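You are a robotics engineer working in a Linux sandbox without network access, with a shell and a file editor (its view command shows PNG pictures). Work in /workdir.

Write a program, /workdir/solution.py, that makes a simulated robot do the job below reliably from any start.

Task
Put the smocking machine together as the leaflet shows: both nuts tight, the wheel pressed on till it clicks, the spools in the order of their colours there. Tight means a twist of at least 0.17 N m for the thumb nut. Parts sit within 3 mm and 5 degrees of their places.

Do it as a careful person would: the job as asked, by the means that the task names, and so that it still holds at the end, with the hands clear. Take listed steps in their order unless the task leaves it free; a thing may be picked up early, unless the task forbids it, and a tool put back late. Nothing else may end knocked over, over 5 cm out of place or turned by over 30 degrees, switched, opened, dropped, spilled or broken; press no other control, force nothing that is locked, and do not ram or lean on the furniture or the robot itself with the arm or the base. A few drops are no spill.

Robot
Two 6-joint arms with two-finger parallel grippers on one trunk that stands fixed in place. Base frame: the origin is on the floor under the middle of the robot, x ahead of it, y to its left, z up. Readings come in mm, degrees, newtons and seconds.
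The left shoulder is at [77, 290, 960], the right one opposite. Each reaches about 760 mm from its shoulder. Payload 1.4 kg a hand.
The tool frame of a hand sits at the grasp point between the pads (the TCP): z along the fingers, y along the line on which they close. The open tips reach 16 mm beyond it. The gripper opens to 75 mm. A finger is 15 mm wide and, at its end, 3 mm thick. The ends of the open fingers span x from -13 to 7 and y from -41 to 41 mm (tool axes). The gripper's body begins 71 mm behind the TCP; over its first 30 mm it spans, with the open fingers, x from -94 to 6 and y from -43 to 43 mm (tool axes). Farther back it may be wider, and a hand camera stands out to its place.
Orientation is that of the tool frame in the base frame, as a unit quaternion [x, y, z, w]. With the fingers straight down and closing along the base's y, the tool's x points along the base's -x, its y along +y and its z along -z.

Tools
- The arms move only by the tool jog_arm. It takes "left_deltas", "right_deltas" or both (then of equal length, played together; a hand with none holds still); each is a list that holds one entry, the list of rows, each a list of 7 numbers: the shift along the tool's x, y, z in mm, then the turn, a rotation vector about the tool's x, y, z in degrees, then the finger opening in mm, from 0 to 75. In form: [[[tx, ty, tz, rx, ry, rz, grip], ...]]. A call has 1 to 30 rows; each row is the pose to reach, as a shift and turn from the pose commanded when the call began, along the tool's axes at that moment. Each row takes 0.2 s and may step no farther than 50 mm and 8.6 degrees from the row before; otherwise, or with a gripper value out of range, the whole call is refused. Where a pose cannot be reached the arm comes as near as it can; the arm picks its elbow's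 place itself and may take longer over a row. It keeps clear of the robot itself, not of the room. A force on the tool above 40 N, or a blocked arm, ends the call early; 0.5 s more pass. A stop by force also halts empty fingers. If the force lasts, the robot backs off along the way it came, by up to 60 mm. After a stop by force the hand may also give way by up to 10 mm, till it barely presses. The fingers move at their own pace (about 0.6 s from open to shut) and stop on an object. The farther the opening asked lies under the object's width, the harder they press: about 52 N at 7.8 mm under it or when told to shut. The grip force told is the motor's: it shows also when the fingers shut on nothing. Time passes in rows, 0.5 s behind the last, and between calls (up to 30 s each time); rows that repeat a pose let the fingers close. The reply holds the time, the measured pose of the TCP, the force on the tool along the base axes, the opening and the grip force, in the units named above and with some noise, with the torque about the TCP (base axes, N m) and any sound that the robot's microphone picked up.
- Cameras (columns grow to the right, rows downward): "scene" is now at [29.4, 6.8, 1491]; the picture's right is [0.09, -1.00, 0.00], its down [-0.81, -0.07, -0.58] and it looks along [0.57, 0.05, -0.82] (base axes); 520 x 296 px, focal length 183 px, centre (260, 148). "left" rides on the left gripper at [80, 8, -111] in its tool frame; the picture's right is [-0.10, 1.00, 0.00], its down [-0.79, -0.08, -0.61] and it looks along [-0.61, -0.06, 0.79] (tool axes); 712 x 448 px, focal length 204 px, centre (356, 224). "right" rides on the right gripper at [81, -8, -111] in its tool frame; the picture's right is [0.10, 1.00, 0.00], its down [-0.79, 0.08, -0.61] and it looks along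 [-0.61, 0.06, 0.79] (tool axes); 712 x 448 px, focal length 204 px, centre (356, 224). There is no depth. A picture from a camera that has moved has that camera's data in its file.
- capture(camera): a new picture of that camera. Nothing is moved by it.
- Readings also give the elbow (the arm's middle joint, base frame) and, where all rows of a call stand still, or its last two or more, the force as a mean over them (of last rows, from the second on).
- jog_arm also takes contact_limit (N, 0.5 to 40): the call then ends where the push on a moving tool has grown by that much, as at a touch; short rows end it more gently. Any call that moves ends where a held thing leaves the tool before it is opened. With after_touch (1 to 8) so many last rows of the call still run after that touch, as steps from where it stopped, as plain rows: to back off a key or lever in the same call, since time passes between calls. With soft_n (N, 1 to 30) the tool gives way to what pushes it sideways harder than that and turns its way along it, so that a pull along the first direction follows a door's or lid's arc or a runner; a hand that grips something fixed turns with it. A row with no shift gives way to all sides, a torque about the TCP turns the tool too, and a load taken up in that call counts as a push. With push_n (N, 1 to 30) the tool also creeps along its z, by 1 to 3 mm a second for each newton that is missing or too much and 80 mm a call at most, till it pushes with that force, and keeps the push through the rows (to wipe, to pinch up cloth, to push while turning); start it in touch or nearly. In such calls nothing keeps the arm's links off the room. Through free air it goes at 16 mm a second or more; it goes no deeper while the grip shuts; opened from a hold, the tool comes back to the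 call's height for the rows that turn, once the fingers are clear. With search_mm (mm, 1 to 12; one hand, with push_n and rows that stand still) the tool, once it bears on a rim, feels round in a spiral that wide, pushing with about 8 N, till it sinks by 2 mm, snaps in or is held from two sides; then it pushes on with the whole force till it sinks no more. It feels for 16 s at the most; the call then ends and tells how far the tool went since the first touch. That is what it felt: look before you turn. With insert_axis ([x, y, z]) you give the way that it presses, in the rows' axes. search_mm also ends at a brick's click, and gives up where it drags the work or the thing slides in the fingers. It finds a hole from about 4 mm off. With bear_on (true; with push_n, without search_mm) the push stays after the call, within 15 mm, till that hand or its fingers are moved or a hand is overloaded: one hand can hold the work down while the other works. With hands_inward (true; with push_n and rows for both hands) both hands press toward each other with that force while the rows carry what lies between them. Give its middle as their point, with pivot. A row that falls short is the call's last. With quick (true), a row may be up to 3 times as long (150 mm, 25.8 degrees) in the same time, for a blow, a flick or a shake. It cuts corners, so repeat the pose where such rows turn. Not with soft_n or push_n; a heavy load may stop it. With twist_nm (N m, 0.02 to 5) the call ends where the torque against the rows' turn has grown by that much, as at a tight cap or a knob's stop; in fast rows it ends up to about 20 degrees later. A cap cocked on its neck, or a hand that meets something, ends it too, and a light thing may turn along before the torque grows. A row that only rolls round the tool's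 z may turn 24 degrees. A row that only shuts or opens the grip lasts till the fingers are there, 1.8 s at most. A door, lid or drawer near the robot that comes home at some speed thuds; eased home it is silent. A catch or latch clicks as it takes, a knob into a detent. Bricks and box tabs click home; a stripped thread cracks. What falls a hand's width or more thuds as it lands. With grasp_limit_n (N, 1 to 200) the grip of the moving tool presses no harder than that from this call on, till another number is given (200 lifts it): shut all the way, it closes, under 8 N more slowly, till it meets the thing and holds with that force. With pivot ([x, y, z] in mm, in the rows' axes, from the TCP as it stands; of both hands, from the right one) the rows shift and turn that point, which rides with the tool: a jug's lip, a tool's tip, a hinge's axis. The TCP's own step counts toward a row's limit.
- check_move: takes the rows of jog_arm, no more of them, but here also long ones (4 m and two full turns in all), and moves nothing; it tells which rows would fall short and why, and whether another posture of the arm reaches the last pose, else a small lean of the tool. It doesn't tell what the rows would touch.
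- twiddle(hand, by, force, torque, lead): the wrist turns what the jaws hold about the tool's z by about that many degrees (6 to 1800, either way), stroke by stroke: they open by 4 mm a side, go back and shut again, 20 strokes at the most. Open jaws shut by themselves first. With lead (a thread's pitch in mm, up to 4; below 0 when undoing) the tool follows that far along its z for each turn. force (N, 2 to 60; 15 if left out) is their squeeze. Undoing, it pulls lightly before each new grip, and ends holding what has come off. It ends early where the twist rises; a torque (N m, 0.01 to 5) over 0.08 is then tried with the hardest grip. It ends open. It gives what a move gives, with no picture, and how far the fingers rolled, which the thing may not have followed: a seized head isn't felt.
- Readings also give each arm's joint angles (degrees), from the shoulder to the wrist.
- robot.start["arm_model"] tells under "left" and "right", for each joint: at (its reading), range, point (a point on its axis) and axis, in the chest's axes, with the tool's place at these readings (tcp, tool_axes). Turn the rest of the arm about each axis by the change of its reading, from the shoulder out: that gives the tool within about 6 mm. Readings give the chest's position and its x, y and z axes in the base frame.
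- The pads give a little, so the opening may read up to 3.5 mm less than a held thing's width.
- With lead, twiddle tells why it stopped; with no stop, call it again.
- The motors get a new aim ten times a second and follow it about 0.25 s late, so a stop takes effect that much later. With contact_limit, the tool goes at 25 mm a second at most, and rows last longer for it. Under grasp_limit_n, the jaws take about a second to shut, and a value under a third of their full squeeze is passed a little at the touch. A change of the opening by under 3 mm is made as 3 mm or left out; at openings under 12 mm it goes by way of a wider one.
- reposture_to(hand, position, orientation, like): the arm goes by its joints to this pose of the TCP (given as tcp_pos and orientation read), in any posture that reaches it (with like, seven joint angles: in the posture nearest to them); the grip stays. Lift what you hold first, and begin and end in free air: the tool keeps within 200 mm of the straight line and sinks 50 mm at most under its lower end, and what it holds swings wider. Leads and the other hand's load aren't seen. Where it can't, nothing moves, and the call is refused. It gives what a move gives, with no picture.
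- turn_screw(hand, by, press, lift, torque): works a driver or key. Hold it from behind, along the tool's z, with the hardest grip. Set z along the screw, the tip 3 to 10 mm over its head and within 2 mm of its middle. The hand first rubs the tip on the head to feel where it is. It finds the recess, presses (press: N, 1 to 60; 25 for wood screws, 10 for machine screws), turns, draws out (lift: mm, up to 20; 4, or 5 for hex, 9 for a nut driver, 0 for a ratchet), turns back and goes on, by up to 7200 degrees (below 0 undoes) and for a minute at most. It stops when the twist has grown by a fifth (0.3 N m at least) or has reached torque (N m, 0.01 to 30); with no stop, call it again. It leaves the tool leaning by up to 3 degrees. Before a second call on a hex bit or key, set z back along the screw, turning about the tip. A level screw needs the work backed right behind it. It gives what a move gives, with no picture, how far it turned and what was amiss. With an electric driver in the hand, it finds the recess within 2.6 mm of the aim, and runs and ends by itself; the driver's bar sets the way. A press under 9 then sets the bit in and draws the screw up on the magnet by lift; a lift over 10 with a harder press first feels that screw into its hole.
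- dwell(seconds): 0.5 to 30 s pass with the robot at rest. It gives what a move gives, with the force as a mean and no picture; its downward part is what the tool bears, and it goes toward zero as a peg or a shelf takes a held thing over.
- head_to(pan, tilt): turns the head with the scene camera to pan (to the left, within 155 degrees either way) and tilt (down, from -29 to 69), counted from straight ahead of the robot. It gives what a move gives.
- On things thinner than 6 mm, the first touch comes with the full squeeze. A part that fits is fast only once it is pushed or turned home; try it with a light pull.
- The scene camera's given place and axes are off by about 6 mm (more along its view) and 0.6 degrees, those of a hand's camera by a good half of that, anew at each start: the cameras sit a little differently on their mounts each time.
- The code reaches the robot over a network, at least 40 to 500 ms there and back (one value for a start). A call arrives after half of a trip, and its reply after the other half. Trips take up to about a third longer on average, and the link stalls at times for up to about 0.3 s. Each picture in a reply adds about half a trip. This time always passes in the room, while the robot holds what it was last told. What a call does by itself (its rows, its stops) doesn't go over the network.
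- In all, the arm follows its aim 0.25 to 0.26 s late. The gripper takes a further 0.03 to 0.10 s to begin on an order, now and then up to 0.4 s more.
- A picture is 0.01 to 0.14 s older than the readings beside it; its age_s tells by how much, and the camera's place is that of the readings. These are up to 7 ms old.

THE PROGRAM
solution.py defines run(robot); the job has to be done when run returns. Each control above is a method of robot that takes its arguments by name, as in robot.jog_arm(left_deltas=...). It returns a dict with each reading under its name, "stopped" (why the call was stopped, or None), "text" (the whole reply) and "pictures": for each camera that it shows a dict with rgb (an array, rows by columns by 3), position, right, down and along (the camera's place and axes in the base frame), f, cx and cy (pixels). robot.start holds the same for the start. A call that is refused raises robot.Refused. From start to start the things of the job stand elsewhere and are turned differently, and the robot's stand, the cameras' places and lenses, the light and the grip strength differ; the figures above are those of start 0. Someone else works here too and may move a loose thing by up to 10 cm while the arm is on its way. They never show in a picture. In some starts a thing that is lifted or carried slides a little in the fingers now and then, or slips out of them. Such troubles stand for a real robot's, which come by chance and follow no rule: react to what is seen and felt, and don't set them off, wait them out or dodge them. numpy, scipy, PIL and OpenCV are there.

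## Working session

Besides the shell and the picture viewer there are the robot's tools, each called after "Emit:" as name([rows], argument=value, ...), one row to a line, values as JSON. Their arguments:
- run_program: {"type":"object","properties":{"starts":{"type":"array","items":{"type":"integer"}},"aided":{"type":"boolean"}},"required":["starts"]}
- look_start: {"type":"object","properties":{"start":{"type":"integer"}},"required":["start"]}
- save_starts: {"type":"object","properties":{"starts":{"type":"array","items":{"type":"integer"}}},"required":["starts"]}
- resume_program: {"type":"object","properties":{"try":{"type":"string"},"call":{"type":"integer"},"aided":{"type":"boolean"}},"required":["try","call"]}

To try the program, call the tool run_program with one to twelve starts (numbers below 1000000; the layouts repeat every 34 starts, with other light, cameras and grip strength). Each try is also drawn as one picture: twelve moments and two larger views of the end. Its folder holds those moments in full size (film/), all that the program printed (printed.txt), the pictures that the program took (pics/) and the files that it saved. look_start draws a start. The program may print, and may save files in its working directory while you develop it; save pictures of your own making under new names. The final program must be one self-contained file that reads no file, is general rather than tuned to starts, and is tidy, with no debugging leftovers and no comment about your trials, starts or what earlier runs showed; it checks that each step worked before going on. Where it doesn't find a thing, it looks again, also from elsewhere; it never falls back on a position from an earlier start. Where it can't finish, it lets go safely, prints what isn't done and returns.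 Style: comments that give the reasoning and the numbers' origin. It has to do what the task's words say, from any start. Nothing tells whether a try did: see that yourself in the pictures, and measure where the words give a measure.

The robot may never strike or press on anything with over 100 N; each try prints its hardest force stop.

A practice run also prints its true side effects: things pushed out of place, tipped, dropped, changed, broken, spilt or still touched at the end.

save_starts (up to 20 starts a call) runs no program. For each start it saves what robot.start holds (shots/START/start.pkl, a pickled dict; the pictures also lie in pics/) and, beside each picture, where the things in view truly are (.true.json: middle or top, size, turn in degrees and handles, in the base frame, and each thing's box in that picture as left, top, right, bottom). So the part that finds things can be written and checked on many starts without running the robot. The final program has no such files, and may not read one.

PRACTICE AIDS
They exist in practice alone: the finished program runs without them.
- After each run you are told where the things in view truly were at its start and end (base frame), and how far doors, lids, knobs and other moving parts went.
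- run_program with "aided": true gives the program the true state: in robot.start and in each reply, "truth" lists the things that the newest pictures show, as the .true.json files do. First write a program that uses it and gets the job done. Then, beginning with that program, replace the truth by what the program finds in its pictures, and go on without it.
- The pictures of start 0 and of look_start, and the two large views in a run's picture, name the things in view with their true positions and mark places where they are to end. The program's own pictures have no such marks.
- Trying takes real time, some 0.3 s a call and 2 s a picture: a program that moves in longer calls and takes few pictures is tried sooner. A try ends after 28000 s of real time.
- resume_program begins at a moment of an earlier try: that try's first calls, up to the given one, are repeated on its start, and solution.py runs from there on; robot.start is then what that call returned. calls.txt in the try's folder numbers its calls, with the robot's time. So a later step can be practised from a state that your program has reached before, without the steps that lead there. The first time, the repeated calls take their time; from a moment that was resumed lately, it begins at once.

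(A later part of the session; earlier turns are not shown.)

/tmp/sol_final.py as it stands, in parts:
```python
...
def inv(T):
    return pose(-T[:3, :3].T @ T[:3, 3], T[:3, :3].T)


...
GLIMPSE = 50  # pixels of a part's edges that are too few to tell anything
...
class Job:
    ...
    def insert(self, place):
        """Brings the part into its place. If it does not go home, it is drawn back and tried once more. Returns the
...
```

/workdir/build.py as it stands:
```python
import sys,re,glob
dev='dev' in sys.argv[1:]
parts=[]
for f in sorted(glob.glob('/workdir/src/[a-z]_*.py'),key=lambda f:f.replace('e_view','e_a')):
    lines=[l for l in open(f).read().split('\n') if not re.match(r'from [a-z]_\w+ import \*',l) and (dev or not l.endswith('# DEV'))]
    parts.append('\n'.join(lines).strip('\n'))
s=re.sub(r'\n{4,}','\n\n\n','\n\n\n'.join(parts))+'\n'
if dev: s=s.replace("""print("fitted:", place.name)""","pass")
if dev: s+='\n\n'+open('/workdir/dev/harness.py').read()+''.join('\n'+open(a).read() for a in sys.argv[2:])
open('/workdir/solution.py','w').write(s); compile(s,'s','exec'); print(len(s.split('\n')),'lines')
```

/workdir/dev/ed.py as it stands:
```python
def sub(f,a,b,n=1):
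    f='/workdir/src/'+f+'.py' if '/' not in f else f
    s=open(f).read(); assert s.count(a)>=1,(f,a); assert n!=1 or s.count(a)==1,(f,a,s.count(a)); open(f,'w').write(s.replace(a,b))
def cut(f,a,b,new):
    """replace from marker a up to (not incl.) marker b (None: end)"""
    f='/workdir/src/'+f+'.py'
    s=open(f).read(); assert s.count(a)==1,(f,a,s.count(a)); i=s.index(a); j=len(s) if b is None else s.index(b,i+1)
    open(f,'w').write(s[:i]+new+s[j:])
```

```bash
cd /workdir; cat src/k_seat.py
```

```text
from j_carry import *
# ----------------------------------------------------------------------------
# Fitting a part into its place
# ----------------------------------------------------------------------------

SLIDING = (*ROLLERS, WHEEL)  # these have some 3.6 mm of play to each side along their axis
# Where the tries at a rim are aimed, in mm along and across the camera's line of sight: one view tells least of distance.
AIMS = [(0, 0), (0, 0), (0, 0), (1.3, 0), (-1.3, 0), (0, 1.3), (0, -1.3), (2.6, 0), (-2.6, 0)]


class Place:
    """Where a part belongs, in the frame of the machine's base.
    way: the direction in which it goes in; rims: for each thing that it has to find its way into or onto, how far
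    short of its pose it meets that, and how far short it has surely passed it; foot: the point of it that meets the
    first rim, from the pose's origin; stir: the radius in which it feels for the way; short: how far short it stops
    until it is screwed or pressed home; force: the last push in N, each of which is a millimetre or two of the arm's give."""

    def __init__(self, name, kind, T, rims, foot, stir, way=-Z, short=0.0, force=3.0):
        self.name, self.kind, self.T, self.rims, self.foot, self.stir = name, kind, T, rims, T[:3, 3] + foot, stir
        self.way, self.short, self.force, self.entry = way, short, force, rims[0][0]
        self.thing, self.done, self.failures, self.trims = None, False, 0, 0

    def pose(self, world):
        """The part's pose once it is seated."""
        return shifted(world.base[1] @ self.T, -self.way * self.short)

    def screwed_on(self):
        """Whether its nut has gone down the thread by a turn or more."""
        return self.kind is NUT and self.thing is not None and self.thing.T[2, 3] < self.T[2, 3] + self.short - PITCH

    def station(self, world):
        # The wheel goes on sideways, where no hand has a stiff line; it is pushed by allowing for the wrist's give.
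        # That is the right hand's work, for the left one has to back the machine up.
        care, sides = (1.0, (-1,)) if self.kind is WHEEL else (4.0, (1, -1))
        return Station(self.kind, world.base[1] @ self.T, -self.way * (self.entry + 12), RELEASE_ROOM, care, sides=sides)


def places():
    """The leaflet's steps in their order. The heights follow from the parts' sizes: the drive roller lies on the
    bottom of the cheeks' slots, the blocks on its journals, the top roller on them, the straps on the cheeks.
    The top roller may hang on a block's flange, and a wheel that misses its spigot shoves the roller along, so these
    two have passed only when they are nearly home."""
    axle, top = CHEEK_FOOT + CHEEK_SLOT + JOURNAL, CHEEK_FOOT + CHEEK_HEIGHT

    def pair(kind, x, z, *rest, **more):
        return [Place("%s %s" % (name, kind.name), kind, pose((x, side * SLOT_Y, z)), *rest, **more)
                for name, side in (("right", -1), ("left", 1))]

    return [*pair(CHEEK, SLOT_X, CHEEK_FOOT, [(12, 9.5)], 0 * Z, 3),
            Place(DRIVE_ROLLER.name, DRIVE_ROLLER, pose((SLOT_X, 0, axle), LYING), [(35, 32.5)], 0 * Z, 0),
            *pair(BLOCK, SLOT_X, axle + 13, [(27, 24)], -7 * Z, 3),
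            Place(TOP_ROLLER.name, TOP_ROLLER, pose((SLOT_X, 0, axle + 26), LYING), [(9, 2.2)], 0 * Z, 0),
            *pair(STRAP, SLOT_X, top + 4.3, [(17.5, 14.5), (7.7, 5.8)], (STUD_X, 0, -4.3), 3),
            *pair(NUT, SLOT_X + STUD_X, top + 15.5, [(8.7, 7.7)], -6.7 * Z, 2.5, short=6.6, force=6.0),
            Place(WHEEL.name, WHEEL, pose((SLOT_X, -109.7, axle), LYING), [(10, 3.0)], 7 * Y, 2.5, way=Y, short=2.0),
            *[Place("spool %d from the left" % (k + 1), SPOOL, pose((PIN_X, y, BASE + 15)), [(22, 19.5)], -15 * Z, 2.5)
              for k, y in enumerate(PIN_Y)]]


class Seating:
    """The held part's way into its place. T is that likeness of the place's pose which suits the grasp."""

    def __init__(self, arm, place, T):
        self.arm, self.place, self.T, self.way, self.foot = arm, place, T, place.way, apply(inv(T), place.foot)
        self.lean, self.view = 0.0, None  # mm by which the top of the cheek under it is off to the left; the last view

    def target(self, short, offset=0 * Z):
        return shifted(self.arm.world.base[1] @ self.T, offset + Y * self.lean - self.way * short)

    def over(self, short, offset=0 * Z):
        return self.target(short, offset) @ inv(self.arm.grasp)

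    def across(self, v):
        return v - self.way * (v @ self.way)

    def miss(self, free=False, **options):
        """How far the part's foot is seen to be short of its place, and how far aside."""
        seen, self.view = check_hold(self.arm, free, **options)
        if not self.view.base_seen:
            raise Trouble("the machine's base is not to be seen")
        miss = apply(seen, self.foot) - apply(self.target(0), self.foot)
        return -miss @ self.way, self.across(miss)

    def beside(self, left, aside):
        """Whether a nut that is seen so has sunk beside its stud, where it gets 3 mm lower than on it. One view tells
        little of distance, so a miss along the line of sight counts less."""
        ray = unit(self.place.foot - (self.arm.tool() @ self.arm.mount)[:3, 3])
        miss = aside + Z * min(left - self.place.short, 0)
        return self.place.kind is NUT and norm(miss - 0.45 * ray * (miss @ ray)) > 2.4

    def hover(self, offset, failures):
        """Comes to rest just short of the first rim. A part that bears on a cheek drags it along instead of sliding
        on it, and may leave it tipped; so a block, which has a millimetre to spare, is aimed with more care. After two
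        failures, even a faint sign that the part has slid in the fingers is believed."""
        arm, place = self.arm, self.place
        for _ in range(2):
            tool, lean = self.over(place.entry + 3.5, offset), self.lean
            arm.slide(tool, 4.0)
            arm.settle(tool, 1.5 if place.kind is BLOCK or not place.stir else 2.8, apply(arm.grasp, self.foot))
            self.miss(free=True, margin=0.12 if failures < 2 else 0.04)
            if place.kind in (BLOCK, STRAP, NUT):
                held = [(place.kind.shape, arm.tool() @ arm.grasp)]
                top = tipped([self.view], arm.world, pose(apply(arm.world.base[1], place.foot) + Z * place.entry), held)
                lean = apply(inv(arm.world.base[1]), top[:3, 3])[1] - place.foot[1]
            if abs(lean - self.lean) < 1.2:
                break
            self.lean = lean

    def pass_rim(self, rim, passed):
        """Each try scatters by a millimetre or two. What the misses have in common is allowed for in the next."""
        arm, place, errors = self.arm, self.place, []
        along = unit(self.across((arm.tool() @ arm.mount)[:3, 3] - place.foot))
        for aim in AIMS:
            offset = aim @ np.array([along, np.cross(self.way, along)]) - sum(errors, 0 * Z) / (len(errors) + 0.6)
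            if rim == place.entry:
                self.hover(offset, len(errors))
            else:
                arm.slide(self.over(rim + 3.5, offset), 4.0)
                self.miss()
            push(arm, self.target(passed - 1.5, offset), self.foot, 3.0, place.stir, self.way)
            left, aside = self.miss()
            trace("  rim", rim, offset, "%.1f" % left, arm.force, aside, self.lean)  # DEV
            if left < passed and not self.beside(left, aside):
                return left
            errors.append((aside - offset).clip(-5, 5))
        raise Trouble("the %s does not go in" % place.kind.name)

    def go_home(self, left):
        """Pushes on by 12 mm at a time, so that a jam meets no more than some 25 N. A part that stops for good just
        short of its place may only have slid in the fingers; that is for the look after letting go to tell."""
        place, stalls, self.lean = self.place, 0, 0.0  # on its way down it sets the cheek upright
        while stalls < 4:
            if stalls > 1:  # lets a wedged part come free
                self.arm.slide(self.over(left + 3), 4.0)
            push(self.arm, self.target(max(left - 12, place.short)), self.foot, place.force, max(place.stir, 1.5) if stalls else 0, self.way)
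            before, left = left, self.miss()[0]
            trace("  seat", "%.1f" % left, self.arm.force)  # DEV
            stalls += left > before - 3
            if left < place.short + (4.5 if stalls > 2 and not place.short else 1.5):
                return
        raise Trouble("the %s jams" % place.kind.name)

    def enter(self):
        arm, place = self.arm, self.place
        arm.travel(arm.joints(self.over(place.entry + 12)).clip(*JOINT_RANGE.T))
        self.miss(free=True)
        if spare(arm.joints(self.over(0))) < -1 or HAND_CLOUD.clearance(arm.world.relief(), self.over(place.short), arm.width) < -2.5:
            raise Trouble("the %s has slid too far in the fingers" % place.kind.name)
        self.go_home([self.pass_rim(*rim) for rim in place.rims][-1])

    def withdraw(self):
        """Draws the part back out of whatever it has entered."""
        ahead = apply(self.target(0), self.foot) - apply(self.arm.tool() @ self.arm.grasp, self.foot)
        if ahead @ self.way < self.place.entry + 6 and norm(self.across(ahead)) < 15:
            self.arm.slide(self.over(self.place.entry + 8), 4.0)


def centre_roller(arm, place):
    """Slides a roller to the middle of its play, held by itself or by its wheel. Its friction takes 2 to 3 N, which
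    is more than 5 mm of the arm's give, so the push grows until it follows."""
    force = 0.0
    for _ in range(8):
        T = check_hold(arm, free=False)[0]
        miss = apply(inv(arm.world.base[1]), T[:3, 3])[1] - place.T[1, 3]
        trace("  roller off %.1f %.1f" % (miss, force))  # DEV
        if abs(miss) < 0.9:
            break
        force = force * (force * miss > 0) + np.sign(miss) * np.clip(0.35 * abs(miss), 0.7, 1.4)
        way = -arm.world.base[1][:3, 1] * np.sign(miss)
        push(arm, shifted(T, way * abs(miss)), 0 * Z, abs(force), way=way)
    if force:
        arm.send(arm.ease())


def near_enough(kind, T, home):
    """The task's 3 mm and 5 degrees, less a little for the error of seeing. The play along an axis is seen to apart."""
    miss = gap(T, home)
    miss[1] /= 4 if kind in SLIDING else 1
    miss[3:] -= kind.round * home[:3, 2] * (miss[3:] @ home[:3, 2])
    return norm(miss[:3]) < 2.8 and norm(miss[3:]) < 4.5


def fit_fitted(views, world, thing, covered=True):
    """Measures a fitted part. A light one may hang higher than it should, unless later parts cover it."""
    others = world.bodies(but=thing)
    views = best_views(views, apply(thing.T, thing.kind.corners.mean(0)), [], 3)
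    shifts = (3.5 * Y, -3.5 * Y) if thing.kind in SLIDING else () if covered or thing.kind.weight > 0.5 else (4 * Z, 8 * Z)
    starts = [thing.T] + [shifted(thing.T, shift) for shift in shifts]
    # A roller's flutes would fit its outline at any height, so it is taken to lie in its bearings.
    information = belief((0.1, 1.5, 0.1), 0.05) if thing.kind in ROLLERS else belief((1.5, 1.5, 1), 2)
    fits = [fit_thing(views, thing.kind.shape, T, T, information, others) for T in starts]
    fit = fits[0] if thing.kind not in SLIDING and fits[0].share > max(f.share for f in fits) - 0.08 else max(fits, key=lambda f: f.share)
    trace("sits", thing.kind.name, "%.2f %d" % (fit.share, fit.visible), gap(fit.T, thing.T), np.array([f.share for f in fits]), thing.T[:3, 3])  # DEV
    return fit


def sits(views, world, thing, covered=False):
    """Whether the views show a fitted part in its place; None if they show too little of it."""
    fit = fit_fitted(views, world, thing, covered)
    return bool(fit.share > 0.45 and near_enough(thing.kind, fit.T, thing.T)) if fit.visible > GLIMPSE else None


def tipped(views, world, T, held=()):
    """Where the pose T on a cheek has got to if that is tipped in its slot. The cheek, its block and its strap are
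    measured as one."""
    side = (inv(world.base[1]) @ T)[1, 3]
    mine = [t for t in world.things if t.fitted and t.kind in (CHEEK, BLOCK, STRAP) and (inv(world.base[1]) @ t.T)[1, 3] * side > 0]
    foot, shape = next(t.T for t in mine if t.kind is CHEEK), Shape()
    for thing in mine:
        shape.add(thing.kind.shape, inv(foot) @ thing.T)
    others = [world.board, world.base, *held] + [t.body for t in world.things if not (t.lost or t.held or t in mine)]
    # It tips over a corner of its foot, 25 mm from the middle, or sideways within the slot's play.
    starts = [nudge(foot, np.array([0, 0, 0.44 * abs(ahead), aside, ahead, 0])) for ahead in (0, -4, 4, -8, 8) for aside in (0, -3, 3)]
    views = best_views(views, T[:3, 3], [], 3)
    fit = best_fit([fit_thing(views, shape, start, start, belief(0.25, (2, 2, 0.5)), others, (2, 1.4, 1, 0.8)) for start in starts])
    trace("tipped", T[1, 3], "%.2f %d" % (fit.share, fit.visible), gap(fit.T, foot), gap(fit.T @ inv(foot) @ T, T)[:3])  # DEV
    return fit.T @ inv(foot) @ T if fit.share > 0.45 else T


def find_hanging(views, world, place, thing):
    """Looks for a part in its place, or hanging askew over it; if it is not there, it is lost."""
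    others, home = world.bodies(but=thing), place.pose(world)
    tilts = np.array([0 * X, X, -X, Y, -Y]) * 12
    starts = [nudge(home, np.r_[-place.way * short, tilt]) for short in (0, 5, 10, 16, 23) for tilt in tilts]
    fit = best_fit([fit_thing(views, thing.kind.shape, T, T, belief(3, 8), others, (4, 2.5, 1.5, 1, 0.8)) for T in starts])
    trace("hanging", thing.kind.name, "%.2f %d" % (fit.share, fit.visible), gap(fit.T, home))  # DEV
    thing.lost = fit.share < 0.58 or fit.found < 80
    # At the axle's height a wheel can only be on its spigot, from which it can't be lifted.
    on_spigot = thing.kind is WHEEL and abs(fit.T[2, 3] - home[2, 3]) < 3
    thing.fitted = not thing.lost and (on_spigot or near_enough(thing.kind, fit.T, home))
    thing.T, thing.leaning = home if thing.fitted and not on_spigot else fit.T, not thing.fitted
    place.thing, place.done = thing if thing.fitted else None, False
```

```bash
cd /workdir; cat src/o_job.py; grep -n "GLIMPSE" src/*.py | head
```

```text
from n_search import *
# ----------------------------------------------------------------------------
# The job
# ----------------------------------------------------------------------------

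ATTEMPTS = 8  # for each place


class Job:
    def __init__(self, robot):
        self.robot, self.arms, self.places = robot, [Arm(robot, "left"), Arm(robot, "right")], places()
        self.world = self.drawn = None

    def prepare(self):
        """Finds the board, the leaflet and all parts. Those that lie oddly get a closer look."""
        for arm in self.arms:
            arm.park()
        world = self.world = find_world(self.robot)
        views = []
        for arm in self.arms:
            arm.site, arm.world = world.site, world
        for arm, spots in zip(self.arms, SURVEY):
            calibrate(use(arm, self.arms))
            views += visit(arm, self.arms, [np.r_[spot, MAT] for spot in spots])
        place_lost(views, world)
        self.drawn = read_leaflet(self.arms, views)
        for thing in world.loose():
            thing.lost = thing.leaning or not thing.kind.upright(thing.T)
        if world.lost():
            search(self.arms, views)

    def spool_order(self):
        """The spools as they belong on the pins, from the left."""
        spools = [thing for thing in self.world.things if thing.kind is SPOOL]
        for spool in spools:
            spool.lost |= spool.colour is None
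        if any(spool.colour is None for spool in spools):
            raise Trouble("a spool is missing")
        return [spools[k] for k in match_colours(self.drawn, [spool.colour for spool in spools])]

    def part_for(self, place):
        things = [thing for thing in self.world.loose() if thing.kind is place.kind]
        if place.kind is SPOOL:
            right = self.spool_order()[PIN_Y.index(place.T[1, 3])]
            things = [thing for thing in things if thing is right] or ([] if right.lost else things)
        if not things:
            raise Trouble("the part for the %s is missing" % place.name)
        return min(things, key=lambda thing: norm(thing.T[:3, 3] - place.T[:3, 3]))

    def pick_up(self, thing, move):
        trace("=====", thing.kind.name, thing.T[:3, 3], move.arm.name, "%.1f" % move.cost, "to", move.left[:3, 3], "call", self.robot.n)  # DEV
        take(use(move.arm, self.arms), thing, move)
        lift(move.arm)
        check_hold(move.arm)

    def to_come(self, before=None):
        """The parts as they will stand in the machine: all of them, or those that go in before that kind."""
        places = itertools.takewhile(lambda place: place.kind is not before, self.places)
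        return [(place.kind.shape, place.pose(self.world)) for place in places]

    def make_room(self):
        """Moves parts off the base, and away from where the growing machine would keep the hands from them."""
        world = self.world
        for thing in world.loose():
            if world.level(thing.T[None, :3, 3])[0] == BASE and not thing.leaning:
                self.clear_away([thing])
            elif not self.places[0].thing and thing.kind.weight < 0.3 and norm(thing.T[:2, 3]) < 230:
                reliefs = [Relief([world.base] + bodies, world.ground) for bodies in ([], self.to_come(thing.kind))]
                now, later = (Station(thing.kind, thing.T).rate(self.arms, relief).check(relief).costs.min() for relief in reliefs)
                if later > now + 5:
                    self.clear_away([thing])

    def clear_away(self, things):
        """Carries the first of these parts that a hand can get at to a free spot."""
        for thing in things:
            start = pick_station(thing, self.arms, self.world.relief(but=thing))
            if np.isfinite(start.costs).any():
                move = move_aside(start, self.arms, Relief(self.to_come(), self.world.relief()))
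                self.pick_up(thing, move)
                put_down(move.arm, move.left)
                return

    def nearest(self, points, but=None):
        """The loose parts within a hand's width of these points, the nearest first."""
        distance = {t: min(norm((t.T[:3, 3] - p)[:2]) for p in points) for t in self.world.loose() if t is not but}
        return sorted((t for t in distance if distance[t] < 90), key=distance.get)

    def bring(self, place):
        """Picks up the right part with a grasp that suits the place, by way of stops on the mat if need be."""
        self.make_room()
        world, thing = self.world, self.part_for(place)
        for _ in range(4):
            goal = place.station(world)
            try:
                move = next_move(thing, goal, self.arms, world.relief(but=thing))
            except Trouble:
                self.clear_away(self.nearest([thing.T[:3, 3], goal.T[:3, 3]], but=thing))
                raise
            seating = Seating(move.arm, place, inv(world.base[1]) @ move.left)
            self.pick_up(thing, move)
            if move.end is goal:
                return seating
            put_down(move.arm, move.left)
        raise Trouble("the %s gets no nearer to its place" % thing.kind.name)

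    def insert(self, place):
        """Brings the part into its place. If it does not go home, it is drawn back and tried once more. Returns the
        arm, which still holds it."""
        seating = self.bring(place)
        arm, thing = seating.arm, seating.arm.thing
        for last in (False, True):
            try:
                seating.enter()
                thing.T, thing.fitted, place.thing = seating.target(place.short), True, thing
                if place.kind is WHEEL:
                    press_wheel(arm, self.arms[0])
                return arm
            except Trouble as trouble:
                trace("AGAIN", place.name, trouble, self.robot.n)  # DEV
                if arm.width < 3 or place.kind is WHEEL and clicked(*self.arms):
                    raise
                thing.fitted, place.thing = False, None
                seating.withdraw()
                if last:
                    raise
                print("%s: %s" % (place.name, trouble))

    def retake(self, thing, arms):
        """Grips a fitted part where it stands. Returns the arm."""
        relief = self.world.relief(but=thing)
        station = Station(thing.kind, thing.T, Z * 10, shunned=thing.missed).rate(arms, relief).check(relief)
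        move = Move(arms, station, station)
        if not np.isfinite(move.cost):
            raise Trouble("no hand can get at the %s in the machine" % thing.kind.name)
        trace("===== retake", thing.kind.name, thing.T[:3, 3], move.arm.name, "%.1f" % move.cost, "call", self.robot.n)  # DEV
        take(use(move.arm, self.arms), thing, move)
        return move.arm

    def fit_wheel(self, place):
        left, right = self.arms
        if place.thing is None:
            left.heard = right.heard = ""
            self.insert(place)
        elif not clicked(left, right):  # it has been left on its spigot
            press_wheel(self.retake(place.thing, [right]), left)
        place.thing.T = self.world.base[1] @ place.T
        if right.thing:
            centre_roller(right, place)
            release(right)

    def fit_part(self, place):
        arm = self.insert(place)
        if place.kind in ROLLERS:
            centre_roller(arm, place)
        release(arm)
        views = [arm.look()]
        if sits(views, self.world, place.thing) is False:
            views += look_round(self.arms, place.T[:3, 3])
            if sits(views, self.world, place.thing) is False:
                find_hanging(views, self.world, place, place.thing)
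        if place.thing is None:
            raise Trouble("the %s does not sit right" % place.name)

    def fill(self, place):
        if place.kind is WHEEL:
            self.fit_wheel(place)
        elif place.thing is None:
            self.fit_part(place)
        if place.kind is NUT:
            strokes = plan_strokes(self.arms, place)
            use(strokes.arm, self.arms)
            tighten(strokes, place)
        place.done = True
        if place.kind in (DRIVE_ROLLER, BLOCK, NUT, WHEEL):
            self.true_up()

    def astray(self, views):
        """The work drags rollers along their axes and tips cheeks in their slots. Yields the place of each part by
        which such a thing can be put right, and that part's pose. Under the top roller, the drive roller is got at
        by its wheel."""
        under = [DRIVE_ROLLER] if any(place.kind is TOP_ROLLER and place.thing for place in self.places) else []
        for place in self.places:
            if place.done and place.kind in SLIDING and place.kind not in under:
                fit = fit_fitted(views, self.world, place.thing)
                if fit.share > 0.45 and abs(fit.T[1, 3] - place.thing.T[1, 3]) > 1.6:
                    yield place, shifted(place.thing.T, Y * (fit.T[1, 3] - place.thing.T[1, 3]))
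        for place in self.places:
            if place.screwed_on():
                T = tipped(views, self.world, place.thing.T)
                if norm(T[:3, 3] - place.thing.T[:3, 3]) > 2.3:
                    yield place, T

    def true_up(self):
        """Looks at the machine and puts right what has gone astray, three times at the most for each part.
        Returns the last views."""
        while True:
            views = survey(self.arms, MACHINE)
            place, T = next(((place, T) for place, T in self.astray(views) if place.trims < 3), (None, None))
            if place is None:
                return views
            place.trims, thing = place.trims + 1, place.thing
            trace("TRIM", place.name, gap(T, thing.T), self.robot.n)  # DEV
            home, thing.T = inv(self.world.base[1]) @ thing.T, T
            try:
                arm = self.retake(thing, self.arms)
                if place.kind is NUT:
                    upright = swing(thing.T[:3, 2], Z) @ thing.T[:3, :3]
                    push(arm, pose(apply(self.world.base[1], home[:3, 3]), upright), 0 * Z, 8.0)
                    arm.send(arm.ease())
                else:
                    centre_roller(arm, place)
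            except Trouble as trouble:
                print("%s: %s" % (place.name, trouble))
            thing.T = self.world.base[1] @ home
            self.free_hands()

    def free_hands(self):
        """Each hand lets go where that is safe: a part in its place stays there, any other goes onto the mat."""
        for arm in self.arms:
            thing = arm.thing
            if thing:
                arm.send(arm.ease())
            if thing and arm.width < 3:
                thing.held, thing.lost, arm.thing, arm.load = False, not thing.fitted, None, 0.0
                if thing.lost:
                    thing.T = arm.tool() @ arm.grasp
            elif thing and thing.fitted:
                release(arm)
            elif thing:
                lift(arm)
                start = Station(thing.kind, arm.tool() @ arm.grasp)
                start.costs = np.full((1, *start.tools.shape[:2]), np.inf)
                start.costs[0, 0, arm.hold] = 0
                put_down(arm, move_aside(start, [arm], self.world.relief()).left)
            elif arm.opening == 0 and arm.width > 3:
                arm.send(arm.ease())
                arm.set_fingers(min(arm.width + 11, FULL_OPENING))

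    def inspect(self):
        """Looks at the machine, and opens those places anew whose parts can be put right without undoing others.
        Returns the views, and the places whose parts are seen amiss."""
        views = self.true_up()
        filled, amiss = [place for place in self.places if place.thing], []
        for place in filled:
            covered = place.kind is not filled[-1].kind
            if sits(views, self.world, place.thing, covered) is not False:
                continue
            close = look_round(self.arms, place.thing.T[:3, 3])
            views += close
            if sits(close, self.world, place.thing, covered) is False:
                amiss.append(place)
                if not (covered or place.screwed_on() or place.kind is WHEEL and clicked(*self.arms)):
                    find_hanging(close, self.world, place, place.thing)
        return views, amiss

    def recover(self, place):
        """Takes stock after something went wrong. If a part stays missing, it may have been taken for another, so no
        loose part's place is trusted."""
        world = self.world
        self.free_hands()
        if place.failures % 3 == 0 and any(thing.kind is place.kind for thing in world.lost()):
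            for thing in world.loose():
                thing.lost, thing.T = True, None
        views = self.inspect()[0]
        check_loose(views, world)
        if world.lost():
            search(self.arms, views)
        thing = next((t for t in world.lost() if t.kind is place.kind), None)
        if thing and not place.thing:  # it may have slipped from the fingers into its place
            find_hanging(look_round(self.arms, place.T[:3, 3]), world, place, thing)

    def assemble(self):
        troubled = False
        while not all(place.done for place in self.places):
            place = next(place for place in self.places if not place.done)
            try:
                if self.drawn is None:
                    self.prepare()
                elif troubled:
                    self.recover(place)
                else:
                    self.fill(place)
                    print("fitted:", place.name)
                    trace("DONE", place.name, self.robot.n, self.robot.last["clock"])  # DEV
                troubled = False
            except Trouble as trouble:
                print("%s: %s" % (place.name, trouble))
                trace("TROUBLE", place.name, trouble, self.robot.n, self.robot.last["clock"])  # DEV
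                place.failures, troubled = place.failures + 1, True
                if place.failures >= 5 and place.kind in (NUT, WHEEL, SPOOL): place.done = None; self.places = [p for p in self.places if p is not place]; print("SKIP"); continue  # DEV
                if place.failures >= 6: raise  # DEV
                if place.failures >= ATTEMPTS:
                    raise

    def check(self):
        """The last look at the whole machine. Returns what is amiss; places that can be put right are open again."""
        views, amiss = self.inspect()
        amiss += [place for place, _ in self.astray(views) if place.trims >= 3]
        pins = [place for place in self.places if place.kind is SPOOL]
        colours = [place.thing and thread_colour(views, self.world, place.thing) for place in pins]
        if all(colour is not None for colour in colours):
            for place, colour in zip(pins, colours):
                place.thing.colour = colour
            for place, spool in zip(pins, self.spool_order()):
                if place.thing is not spool:
                    place.thing.fitted = False
                    place.thing, place.done = None, False
        return amiss

    def leave(self):
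        """Lets go of whatever is held and takes both hands clear."""
        def last_resort():
            for arm in self.arms:
                if arm.thing:
                    lower(arm)

        for step in [self.free_hands, self.free_hands, last_resort] + [arm.park for arm in self.arms] * 2:
            try:
                step()
            except Trouble as trouble:
                print("while leaving:", trouble)


def run(robot):
    robot = Rec(robot)  # DEV
    job, amiss = Job(robot), []
    robot.job = job  # DEV
    try:
        for _ in range(3):
            job.assemble()
            amiss = job.check()
            if all(place.done for place in job.places):
                break
    except (Trouble, robot.Refused) as trouble:
        print("giving up:", trouble)
    except Exception: print("CRASH", traceback.format_exc()[-900:])  # DEV
    job.leave()
    undone = [place.name for place in job.places if place in amiss or not place.done]
    print("not done: " + ", ".join(undone) if undone else "the machine is put together")
    robot.judge(job)  # DEV
src/j_carry.py:6:GLIMPSE = 50  # pixels of a part's edges that are too few to tell anything
src/j_carry.py:24:    if not view.located or fit.share < least and fit.visible > GLIMPSE:
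src/j_carry.py:27:    if fit.visible > GLIMPSE:
src/j_carry.py:106:    free = free and fit.visible > GLIMPSE
src/k_seat.py:200:    return bool(fit.share > 0.45 and near_enough(thing.kind, fit.T, thing.T)) if fit.visible > GLIMPSE else None
```

```bash
cd /workdir; export OMP_NUM_THREADS=1; python - <<'E'
import sys; sys.path.insert(0,'dev')
from ed import *
sub('k_seat', "    return fit.T @ inv(foot) @ T if fit.share > 0.45 else T\n", "    return fit.T @ inv(foot) @ T if fit.share > 0.45 and fit.visible > 5 * GLIMPSE else T\n")
E
python build.py && cp solution.py /tmp/sol_final.py && python build.py dev; cd /tmp; (timeout 560 python /workdir/dev/mock.py 25 1 0.1 > /tmp/m1.txt 2>&1 &) ; timeout 560 python /workdir/dev/mock.py 4 2 0.0 > /tmp/m2.txt 2>&1; tail -n 8 /tmp/m2.txt; echo; tail -n 8 /tmp/m1.txt
```

```text
2741 lines
2866 lines
fitted: hand wheel
fitted: spool 1 from the left
fitted: spool 2 from the left
fitted: spool 3 from the left
fitted: spool 4 from the left
fitted: spool 5 from the left
the machine is put together
calls 936 106s
```

```bash
sleep 45; cat /tmp/m1.txt | tail -n 30; pgrep -af mock.py
```

```text
13205 timeout 560 python /workdir/dev/mock.py 25 1 0.1
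```

```bash
sleep 30; cat /tmp/m1.txt | tail -n 12; cd /workdir; cp -r src old/src9
```

```text
(no output)
```

```bash
sleep 60; cat /tmp/m1.txt | tail -n 30; pgrep -af mock.py
```

```text
13205 timeout 560 python /workdir/dev/mock.py 25 1 0.1
```

```bash
cd /workdir; cat src/j_carry.py src/l_nut.py src/m_wheel.py; cat /tmp/m1.txt | tail -n 30
```

```text
from i_plan import *
# ----------------------------------------------------------------------------
# Taking, holding and leaving a part
# ----------------------------------------------------------------------------

GLIMPSE = 50  # pixels of a part's edges that are too few to tell anything


def sight(arm, thing, doubt=3.0):
    """Looks at a part that lies still, and corrects its place, unless the robot's beam hides it. Returns the view."""
    view, others = arm.look(), arm.world.bodies(but=thing)
    if view.located and thing.fitted and thing.kind in ROLLERS:  # one close view of its flutes tells less than is known
        return view
    spreads = (5, 3.5, 2.5, 1.5, 1, 0.8) if doubt > 1.5 else (2, 1.4, 1, 0.8)
    starts = [thing.T]
    if thing.kind is NUT and not thing.fitted and doubt > 1.5:  # only its collar tells which way up it is; glare may have hidden that
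        starts.append(thing.T @ pose(Z * 4.9 * (1 - thing.T[2, 2] ** 2), rot(X, 180)))
    fits = [fit_thing([view], thing.kind.shape, T, T, resting_belief(thing.leaning or thing.fitted, doubt), others, spreads) for T in starts]
    fit = fits[-1] if fits[-1].share > fits[0].share + 0.06 else fits[0]
    if len(fits) > 1: trace("  flip", "%.2f %.2f" % (fits[0].share, fits[1].share))  # DEV
    trace("sight", thing.kind.name, "%.2f %d" % (fit.share, fit.found), gap(fit.T, thing.T), arm.robot.true(thing.kind, fit.T))  # DEV
    arm.robot.show(view, [(thing.kind.shape, fit.T)], others)  # DEV
    least = 0.45 if doubt > 1.5 else 0.3  # a part that has just been seen may now lie in the hand's shadow
    if not view.located or fit.share < least and fit.visible > GLIMPSE:
        thing.lost = not thing.fitted
        raise Trouble("the %s is not where it was" % thing.kind.name)
    if fit.visible > GLIMPSE:
        thing.T = fit.T
    return view


def between_pads(grasp, planned):
    """The pose in the tool frame that shut pads give to a part at `grasp`: they centre it and turn it flat to
    them. `planned` is the tool's pose in the part's frame, which tells the faces that they meet."""
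    middle = apply(grasp @ planned, TIP_MIDDLE)
    grasp = turned(grasp, middle, swing(grasp[:3, :3] @ planned[:3, 1], Y))
    return shifted(grasp, -Y * middle[1])


def slack(tool, T, level, upright, turn):
    """The information matrix of the pose T of a part between the pads: at the fingertips it may have shifted by
    `level` and `upright` mm and turned by `turn` degrees, but only in the pads' plane."""
    lever = np.eye(6)
    lever[:3, 3:] = np.radians(np.cross(apply(tool, TIP_MIDDLE - 3 * Z) - T[:3, 3], np.eye(3)))
    return lever.T @ (belief((level, level, upright), turn) + belief((1e3, 0.15, 1e3), (0.2, 1e3, 0.2), tool)) @ lever


def past(tool, thing, more):
    """The tool drawn up, square to the line on which the fingers close, until their tips are `more` over the part."""
    above = apply(thing.T, thing.kind.corners)[:, 2].max() - apply(tool, TIP_MIDDLE)[2]
    return shifted(tool, unit(Z - tool[:3, 1] * tool[2, 1]) * (above + more))


def free_opening(relief, tool, width, least, most):
    """The widest opening, `least` to `most` mm over that width, to which the fingers sweep with room to spare."""
    room = least
    while room + 4 <= min(most, FULL_OPENING - width) and all(HAND_CLOUD.clearance(relief, tool, width + room + more) >= 0 for more in (3, 7)):
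        room += 4
    return min(width + room, FULL_OPENING)


def take(arm, thing, move):
    """Goes to the part, looks at it from just above, grips it, and notes how it lies in the hand."""
    kind, world, relief = thing.kind, arm.world, arm.world.relief(but=thing)
    planned, width = move.approach, kind.widths[move.grasp]
    thing.T = move.taken
    thing.missed.append(thing.T @ planned)  # until it has worked
    opening = free_opening(relief, thing.T @ planned, width, move.room, 20)
    arm.travel(arm.joints(past(thing.T @ planned, thing, HOVER)).clip(*JOINT_RANGE.T), opening)
    view = sight(arm, thing)
    if norm(gap(thing.T, move.taken) / [5, 5, 5, 30, 30, 30]) > 1 or check_loose([view], world):
        thing.missed.pop()
        raise Trouble("things have moved about the %s" % kind.name)
    arm.slide(past(thing.T @ planned, thing, 4))
    arm.settle(past(thing.T @ planned, thing, 4), 2.8)
    sight(arm, thing, 1.0)
    arm.slide(thing.T @ planned, 5.0)
    arm.settle(thing.T @ planned, 1.0)
    # While the part stands on its support, that fixes its distance from the camera better than its size does.
    tool = sight(arm, thing, 1.0).T @ inv(arm.mount)
    arm.set_fingers(0.0, grasp_limit_n=200)
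    trace("  width", arm.width, width, arm.force)  # DEV
    if not -4.5 < arm.width - width < 1.5:  # the pads give by up to 3.5 mm
        arm.set_fingers(opening)
        thing.lost = not thing.fitted
        raise Trouble("the fingers did not get hold of the %s" % kind.name)
    thing.missed.pop()
    arm.thing, arm.hold, arm.held_width, arm.load, thing.held = thing, move.grasp, arm.width, kind.weight, True
    arm.gripped = arm.grasp = between_pads(inv(tool) @ thing.T, kind.grasps[move.grasp])


def lift(arm):
    """Draws the held part straight up until it is clear of what it stood in."""
    cloud = apply(arm.tool() @ arm.grasp, arm.thing.kind.cloud)
    arm.slide(shifted(arm.tool(), Z * (6 - min(arm.world.relief().clearance(cloud, 3), 0))), 4.0)


def check_hold(arm, free=True, margin=0.12):
    """Looks at the held part, and returns its pose as seen and the view. In free air it may have slid down or turned
    between the pads. One view tells little of distance, so that is believed only if it fits better by the margin."""
    kind, view = arm.thing.kind, arm.look()
    tool, others = view.T @ inv(arm.mount), arm.world.bodies()
    prior = tool @ arm.gripped
    fit = fit_thing([view], kind.shape, prior, prior, slack(tool, prior, 0.3, 0.4, 0.4), others, (1.5, 1, 0.8))
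    note = "%.2f %d" % (fit.share, fit.found); arm.robot.held(arm, view, free)  # DEV
    free = free and fit.visible > GLIMPSE
    if free and fit.share < 0.87 - margin:
        starts = [shifted(turned(prior, apply(tool, TIP_MIDDLE), rot(tool[:3, 1], turn)), Z * rise)
                  for rise, turn in itertools.product((0, -3.5, -7), (0, -10, 10))]
        fits = [fit_thing([view], kind.shape, T, prior, slack(tool, prior, 0.8, 4, 8), others) for T in starts]
        slid = max(fits, key=lambda f: f.share)
        note += " alt %.2f %d %s" % (slid.share, slid.found, gap(slid.T, prior).round(1))  # DEV
        if slid.share > max(fit.share + margin, 0.55) and slid.found > fit.found + 125 * margin:
            fit, arm.gripped = slid, inv(tool) @ slid.T
            note += " SLID"  # DEV
    trace("  hold", note, gap(fit.T, prior).round(1), arm.width, arm.force, arm.robot.true(kind, fit.T))  # DEV
    arm.robot.show(view, [(kind.shape, fit.T)] + arm.world.machine(), [], fit.T)  # DEV
    if free and fit.share < 0.25 or abs(arm.width - arm.held_width) > 3:
        raise Trouble("the %s does not sit in the fingers as it should" % kind.name)
    arm.grasp = inv(tool) @ fit.T
    return fit.T, view


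def push(arm, T, foot, force, radius=0.0, way=-Z):
    """Brings the held part to the pose T and bears on along `way` with `force`. Meanwhile the hand circles by `radius`
    and turns a little to and fro, so that the part's point `foot` finds its way."""
    tool = T @ inv(arm.grasp)
    at = apply(arm.grasp, foot)
    goal = arm.nearly(tool, at)
    count = 2 + int(norm(gap(tool, arm.tool())[:3]) / 4)
    aims = arm.commands(np.linspace(arm.q, goal, count + 1)[1:])[0]
    press = arm.give(goal, way * force, at=at)
    aims.append(aims[-1] + press / 2)
    slopes, centre = arm.slopes(goal, at), arm.neutral(goal) + press
    for k in range(1, 14) if radius else []:
        step = radius * np.r_[rot(way, 60 * k) @ np.roll(way, 1), way * np.sin(k * np.pi / 2) / 4]
        aims.append(centre + np.linalg.solve(slopes, step * min(k / 4, 1, (14 - k) / 4)))
    arm.send(aims + [centre] * 2)


def release(arm):
    """Lets go of the held part while still bearing on it, and draws the fingers up past it."""
    thing, tool = arm.thing, arm.tool()
    opening = free_opening(arm.world.relief(), tool, arm.width, RELEASE_ROOM + 1, 16)
    if not thing.fitted:
        thing.T = tool @ arm.grasp
    thing.held, thing.leaning, arm.thing, arm.load = False, False, None, 0.0
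    arm.set_fingers(opening)
    arm.slide(past(tool, thing, 10), 5.0)


def put_down(arm, T):
    """Sets the held part down at the pose T, or as near over it as the fingers get, and sees where it has come to rest."""
    thing = arm.thing
    arm.travel(arm.joints(shifted(T, Z * 10) @ inv(arm.grasp)).clip(*JOINT_RANGE.T))
    try:
        check_hold(arm)
    except Trouble:
        if arm.width < 3:  # if it is only held askew, it has to be put down all the more
            raise
    room = HAND_CLOUD.clearance(arm.world.relief(), T @ inv(arm.grasp), arm.width)
    push(arm, shifted(T, Z * np.clip(-room - 1, 0, 6)), 0 * Z, 2.0)
    release(arm)
    thing.T = pose((*thing.T[:2, 3], T[2, 3]), T[:3, :3])
    sight(arm, thing)


def lower(arm):
    """The last resort: lowers the held part onto whatever is under it, and lets go."""
    cloud = apply(arm.tool() @ arm.grasp, arm.thing.kind.cloud)
    arm.slide(shifted(arm.tool(), -Z * max(arm.world.relief().clearance(cloud, 0), 0)), 4.0)
    release(arm)
from k_seat import *
# ----------------------------------------------------------------------------
# Screwing a nut down. The robot's own twiddle turns about the tool's z as it is read, which is degrees off and
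# can't be stood upright at far places; so the strokes are made here, about the stud's true axis
# ----------------------------------------------------------------------------

STROKE, NUT_OPENING = 140, 36.0  # degrees that one call's rows can turn, and 6 mm of room on each side of the nut
TIGHT = 0.23  # N m: a third more than the task's 0.17, for the torque is only reckoned from the motors


class Strokes:
    """An arm, the fingers' tilt, their tips' height over the nut's middle, and the azimuths (clockwise) of a stroke."""

    def __init__(self, arm, tilt, rise, centres, relief):
        self.arm, self.tilt, self.rise, self.cost = arm, tilt, rise, np.inf
        azimuths = np.arange(180, -181, -5)
        tools = np.array([self.tools(centre, azimuths) for centre in centres])
        q = arm.joints(np.concatenate([tools, shifted(tools[:1], Z * 20)]))
        left = spare(q).min(0)
        for opening in (24, NUT_OPENING + 2):
            left[left > 4] *= HAND_CLOUD.clearance(relief, tools[-1, left > 4], opening) >= 0
        for first, count in itertools.product(range(len(azimuths)), range(7, STROKE // 5 + 2)):
            some = slice(first, first + count)
            if len(left[some]) == count and left[some].min() > 4:
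                strain = 0.7 * cramp(left[some].min()) + (max(70 - q[0, some, 2].min(), 0) / 30) ** 2
                cost = 3 * STROKE / (5 * count - 5) + ((tilt - 15) / 25) ** 2 + rise / 2 + strain
                if cost < self.cost:
                    self.cost, self.start, self.end = cost, azimuths[first], azimuths[some][-1]

    def tools(self, centre, azimuths):
        """The more the fingers are tilted, the farther their tips reach past the stud, or the nut would squirt out."""
        tips = [centre + rot(Z, azimuth) @ (max(self.tilt - 15, 0) / 8, 0, self.rise) for azimuth in azimuths]
        return np.array([pointing(tip, azimuth, self.tilt) @ pose(-TIP_MIDDLE) for tip, azimuth in zip(tips, azimuths)])

    def turn(self, centre, start, end, opening, **options):
        """One call: the fingers shut or open, then the hand swings round the stud, easing in and out."""
        count = min(int(abs(end - start) / 5.4) + 2, 27)
        t = np.arange(1, count + 1) / count
        aims = self.arm.commands(self.arm.joints(self.tools(centre, start + (end - start) * t * t * (3 - 2 * t))))[0]
        self.arm.send([self.arm.aim] + aims + aims[-1:] * 2, opening, **options)

    def make(self, centre, angle, **options):
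        """Turns the nut by that angle, bearing on it with 2 N, and comes back open. Returns how sure it is that the
        nut has stood fast: 1 where the twist has reached its limit, 0.5 where the fingers have slipped off, else 0."""
        arm, fast = self.arm, 0
        arm.load = -2.0
        try:
            self.turn(centre, self.start, self.start - angle, 0.0, **options)
        except Trouble as stop:
            trace("  stop", stop, arm.moment)  # DEV
            fast = 1 if "torque" in str(stop) else 0.5 if "left the tool" in str(stop) else 0
            if not fast:
                raise
        finally:
            arm.load = 0.0
        middle = self.start - angle / 2
        width, azimuth = arm.width, middle + wrap(heading(arm.tool()[:3, 1]) - 90 - middle)
        trace("  stroke", options, fast, "%.2f" % arm.moment[2], width, "%.0f" % azimuth, arm.force)  # DEV
        if "twist_nm" in options:
            arm.send(arm.ease())
        self.turn(centre, azimuth, self.start, NUT_OPENING)
        if fast != 0.5 and not 19.5 < width < 26.5:
            raise Trouble("the fingers did not get hold of the nut on its stud")
        return fast


def plan_strokes(arms, place):
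    world = arms[0].world
    centres, relief = [place.thing.T[:3, 3], apply(world.base[1], place.T[:3, 3])], world.relief(but=place.thing)
    best = min((Strokes(arm, tilt, rise, centres, relief) for arm in arms for tilt in range(5, 61, 5) for rise in (-1.0, 0.5)),
               key=lambda strokes: strokes.cost)
    if not np.isfinite(best.cost):
        raise Trouble("no hand has room to turn the %s" % place.name)
    trace("strokes", best.arm.name, best.tilt, best.rise, best.start, best.end, best.cost)  # DEV
    return best


def tighten(strokes, place):
    """Runs the nut down under a light grip, which slips once it is seated. Then turns it with the hardest grip
    until the twist has twice reached the limit, in short strokes, since pads that slip on it walk off."""
    arm, nut, world, reach = strokes.arm, place.thing, strokes.arm.world, strokes.start - strokes.end

    def measure(expected):
        """The nut's height over its seat, and its middle, as seen."""
        view, home = arm.look(), world.base[1] @ place.T
        nut.T = shifted(home, Z * expected)
        start = tipped([view], world, nut.T)  # one view tells its height only if the stud's place is known
        fit = fit_thing([view], NUT.shape, start, start, belief((0.15, 0.15, 1), 1), world.bodies(but=nut))
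        trace("nut", "%.2f" % fit.share, fit.T[:3, 3] - home[:3, 3], arm.robot.true(NUT, fit.T, True))  # DEV
        if fit.share < 0.35:
            raise Trouble("the %s is not seen on its stud" % place.name)
        nut.T = shifted(home, Z * max(fit.T[2, 3] - home[2, 3], 0))
        return nut.T[2, 3] - home[2, 3], np.r_[fit.T[:2, 3], nut.T[2, 3]]

    def start(centre):
        return strokes.tools(centre, [strokes.start])[0]

    arm.travel(arm.joints(shifted(start(nut.T[:3, 3]), Z * 18)), NUT_OPENING)
    arm.look()
    arm.slide(start(nut.T[:3, 3]))
    first = height = nut.T[2, 3] - place.T[2, 3]
    angle = run = seated = fast = 0  # degrees of the last stroke, of all, and of the firm ones near the seat
    # Heights are seen to about a millimetre, and two turns more than make up for that.
    while fast < 2 and seated < 720 and run < 16 * 360:
        height, centre = measure(max(height - PITCH * angle / 360, 0))
        arm.settle(start(centre), 1.5)
        if height > 1.2 and PITCH * run / 360 < first + 1:
            angle = reach
            strokes.make(centre, angle, grasp_limit_n=15)
        else:
            angle = min(reach, 40 if fast else 70)
            sign = strokes.make(centre, angle, grasp_limit_n=200, twist_nm=TIGHT)
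            fast, seated = fast + sign if sign else 0, seated + angle * (height < 1.8)
        run += angle
    arm.slide(shifted(arm.tool(), Z * 20))
    if height > 2.2:
        raise Trouble("the %s does not come down on its seat" % place.name)
    nut.T = world.base[1] @ place.T
from l_nut import *
# ----------------------------------------------------------------------------
# Pressing the wheel home. That takes up to 25 N, which would shove the machine across the mat, so the other hand
# bears against the drive roller's far end, in line with the push. If it slips off that, it meets the cheek close by
# ----------------------------------------------------------------------------

TIP_CORNERS = box_corners((TIP_REAR, -2.5, TIP), (TIP_FRONT, 2.5, TIP))  # of the shut fingers
ROLLER_END = np.array([SLOT_X, 94.0, CHEEK_FOOT + CHEEK_SLOT + 3])  # low on it, for the fingers ride up under load


def backing_pose(arm):
    """The tool's pose with a corner of its shut fingers on the drive roller's left end, and that corner. The rest of
    the hand leans well away from the cheek, the wrist gives little, and the camera is high enough to see the board."""
    face, relief, options = apply(arm.world.base[1], ROLLER_END), arm.world.relief(), []
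    for azimuth, tilt, roll in itertools.product(range(-110, -39, 10), range(35, 71, 5), range(0, 360, 20)):
        R = pointing(0 * Z, azimuth, tilt)[:3, :3] @ rot(Z, roll)
        corner = TIP_CORNERS[(TIP_CORNERS @ R[1]).argmin()]
        tool = pose(face - R @ corner, R)
        q = arm.joints(np.array([tool, shifted(tool, 20 * Y), shifted(tool, 20 * Y + 30 * Z)]))
        hand = apply(tool, np.vstack(HAND_CLOUD.points(0, rough=True))) - face
        left, low = spare(q).min(), max(900 - (tool @ arm.mount)[2, 3], 0)
        if left > 8 and (hand[:, 1] > 0.3 * np.minimum(hand[:, 2], 50) - 4)[hand[:, 2] < 70].all():
            cost = (norm(arm.give(q[0], -20 * Y, at=corner)) / 10) ** 2 + (max(25 - left, 0) / 12) ** 2 + (low / 60) ** 2
            options.append((cost, tool, corner))
    for cost, tool, corner in sorted(options, key=lambda option: option[0]):
        if HAND_CLOUD.clearance(relief, shifted(tool, 7 * Y), 0) >= 0:
            trace("backing", cost, tool[:3, 2], tool[:3, 1]); backing_pose.note = cost, tool[:3, 2].round(2)  # DEV
            return tool, corner
    raise Trouble("the %s hand has no room behind the machine's left cheek" % arm.name)


def clicked(*arms):
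    return any(sound in arm.heard for arm in arms for sound in ("snap", "click"))


def press_wheel(arm, other):
    """Both hands push toward each other, 4 N harder each time, until the wheel is heard to click."""
    backing, corner = backing_pose(other)
    other.travel(other.joints(shifted(backing, 20 * Y)), 0.0)
    other.look()
    other.slide(shifted(backing, 10 * Y))
    other.settle(shifted(backing, 10 * Y), 2.0, corner)
    other.look()
    other.steer(backing, corner)
    # Each arm is bent from where it now stands. The far hand also bears down a little, against riding up.
    pushes = {arm: (arm.q.copy(), Y, arm.grasp[:3, 3]), other: (other.q.copy(), -Y - 0.1 * Z, corner)}
    try:
        for force in range(3, 40, 4):
            aims = {a: a.neutral(q) + a.give(q, way * force, at=at) for a, (q, way, at) in pushes.items()}
            jog({a: list(np.linspace(a.aim, aim, 6)[1:]) + [aim] * 2 for a, aim in aims.items()})
            trace("  press", force, arm.force, other.force, apply(other.tool(), corner) - apply(backing, corner), gap(arm.tool(), arm.tool(pushes[arm][0])), arm.heard.strip())  # DEV
            if clicked(arm, other) or max(norm(arm.force), norm(other.force)) > 35:  # the robot stops at 40 N
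                break
    except Trouble:
        if not clicked(arm, other):
            raise
    finally:
        rest = {a: a.neutral(a.q) for a in (arm, other)}
        jog({a: list(np.linspace(a.aim, aim, 8)[1:]) + [aim] for a, aim in rest.items()})
        other.slide(shifted(other.tool(), 20 * Y))
    if not clicked(arm, other):
        raise Trouble("the wheel has not clicked")
```

```bash
sleep 20; cat /tmp/m1.txt | tail -n 30; pgrep -af mock.py
```

```text
13205 timeout 560 python /workdir/dev/mock.py 25 1 0.1
```

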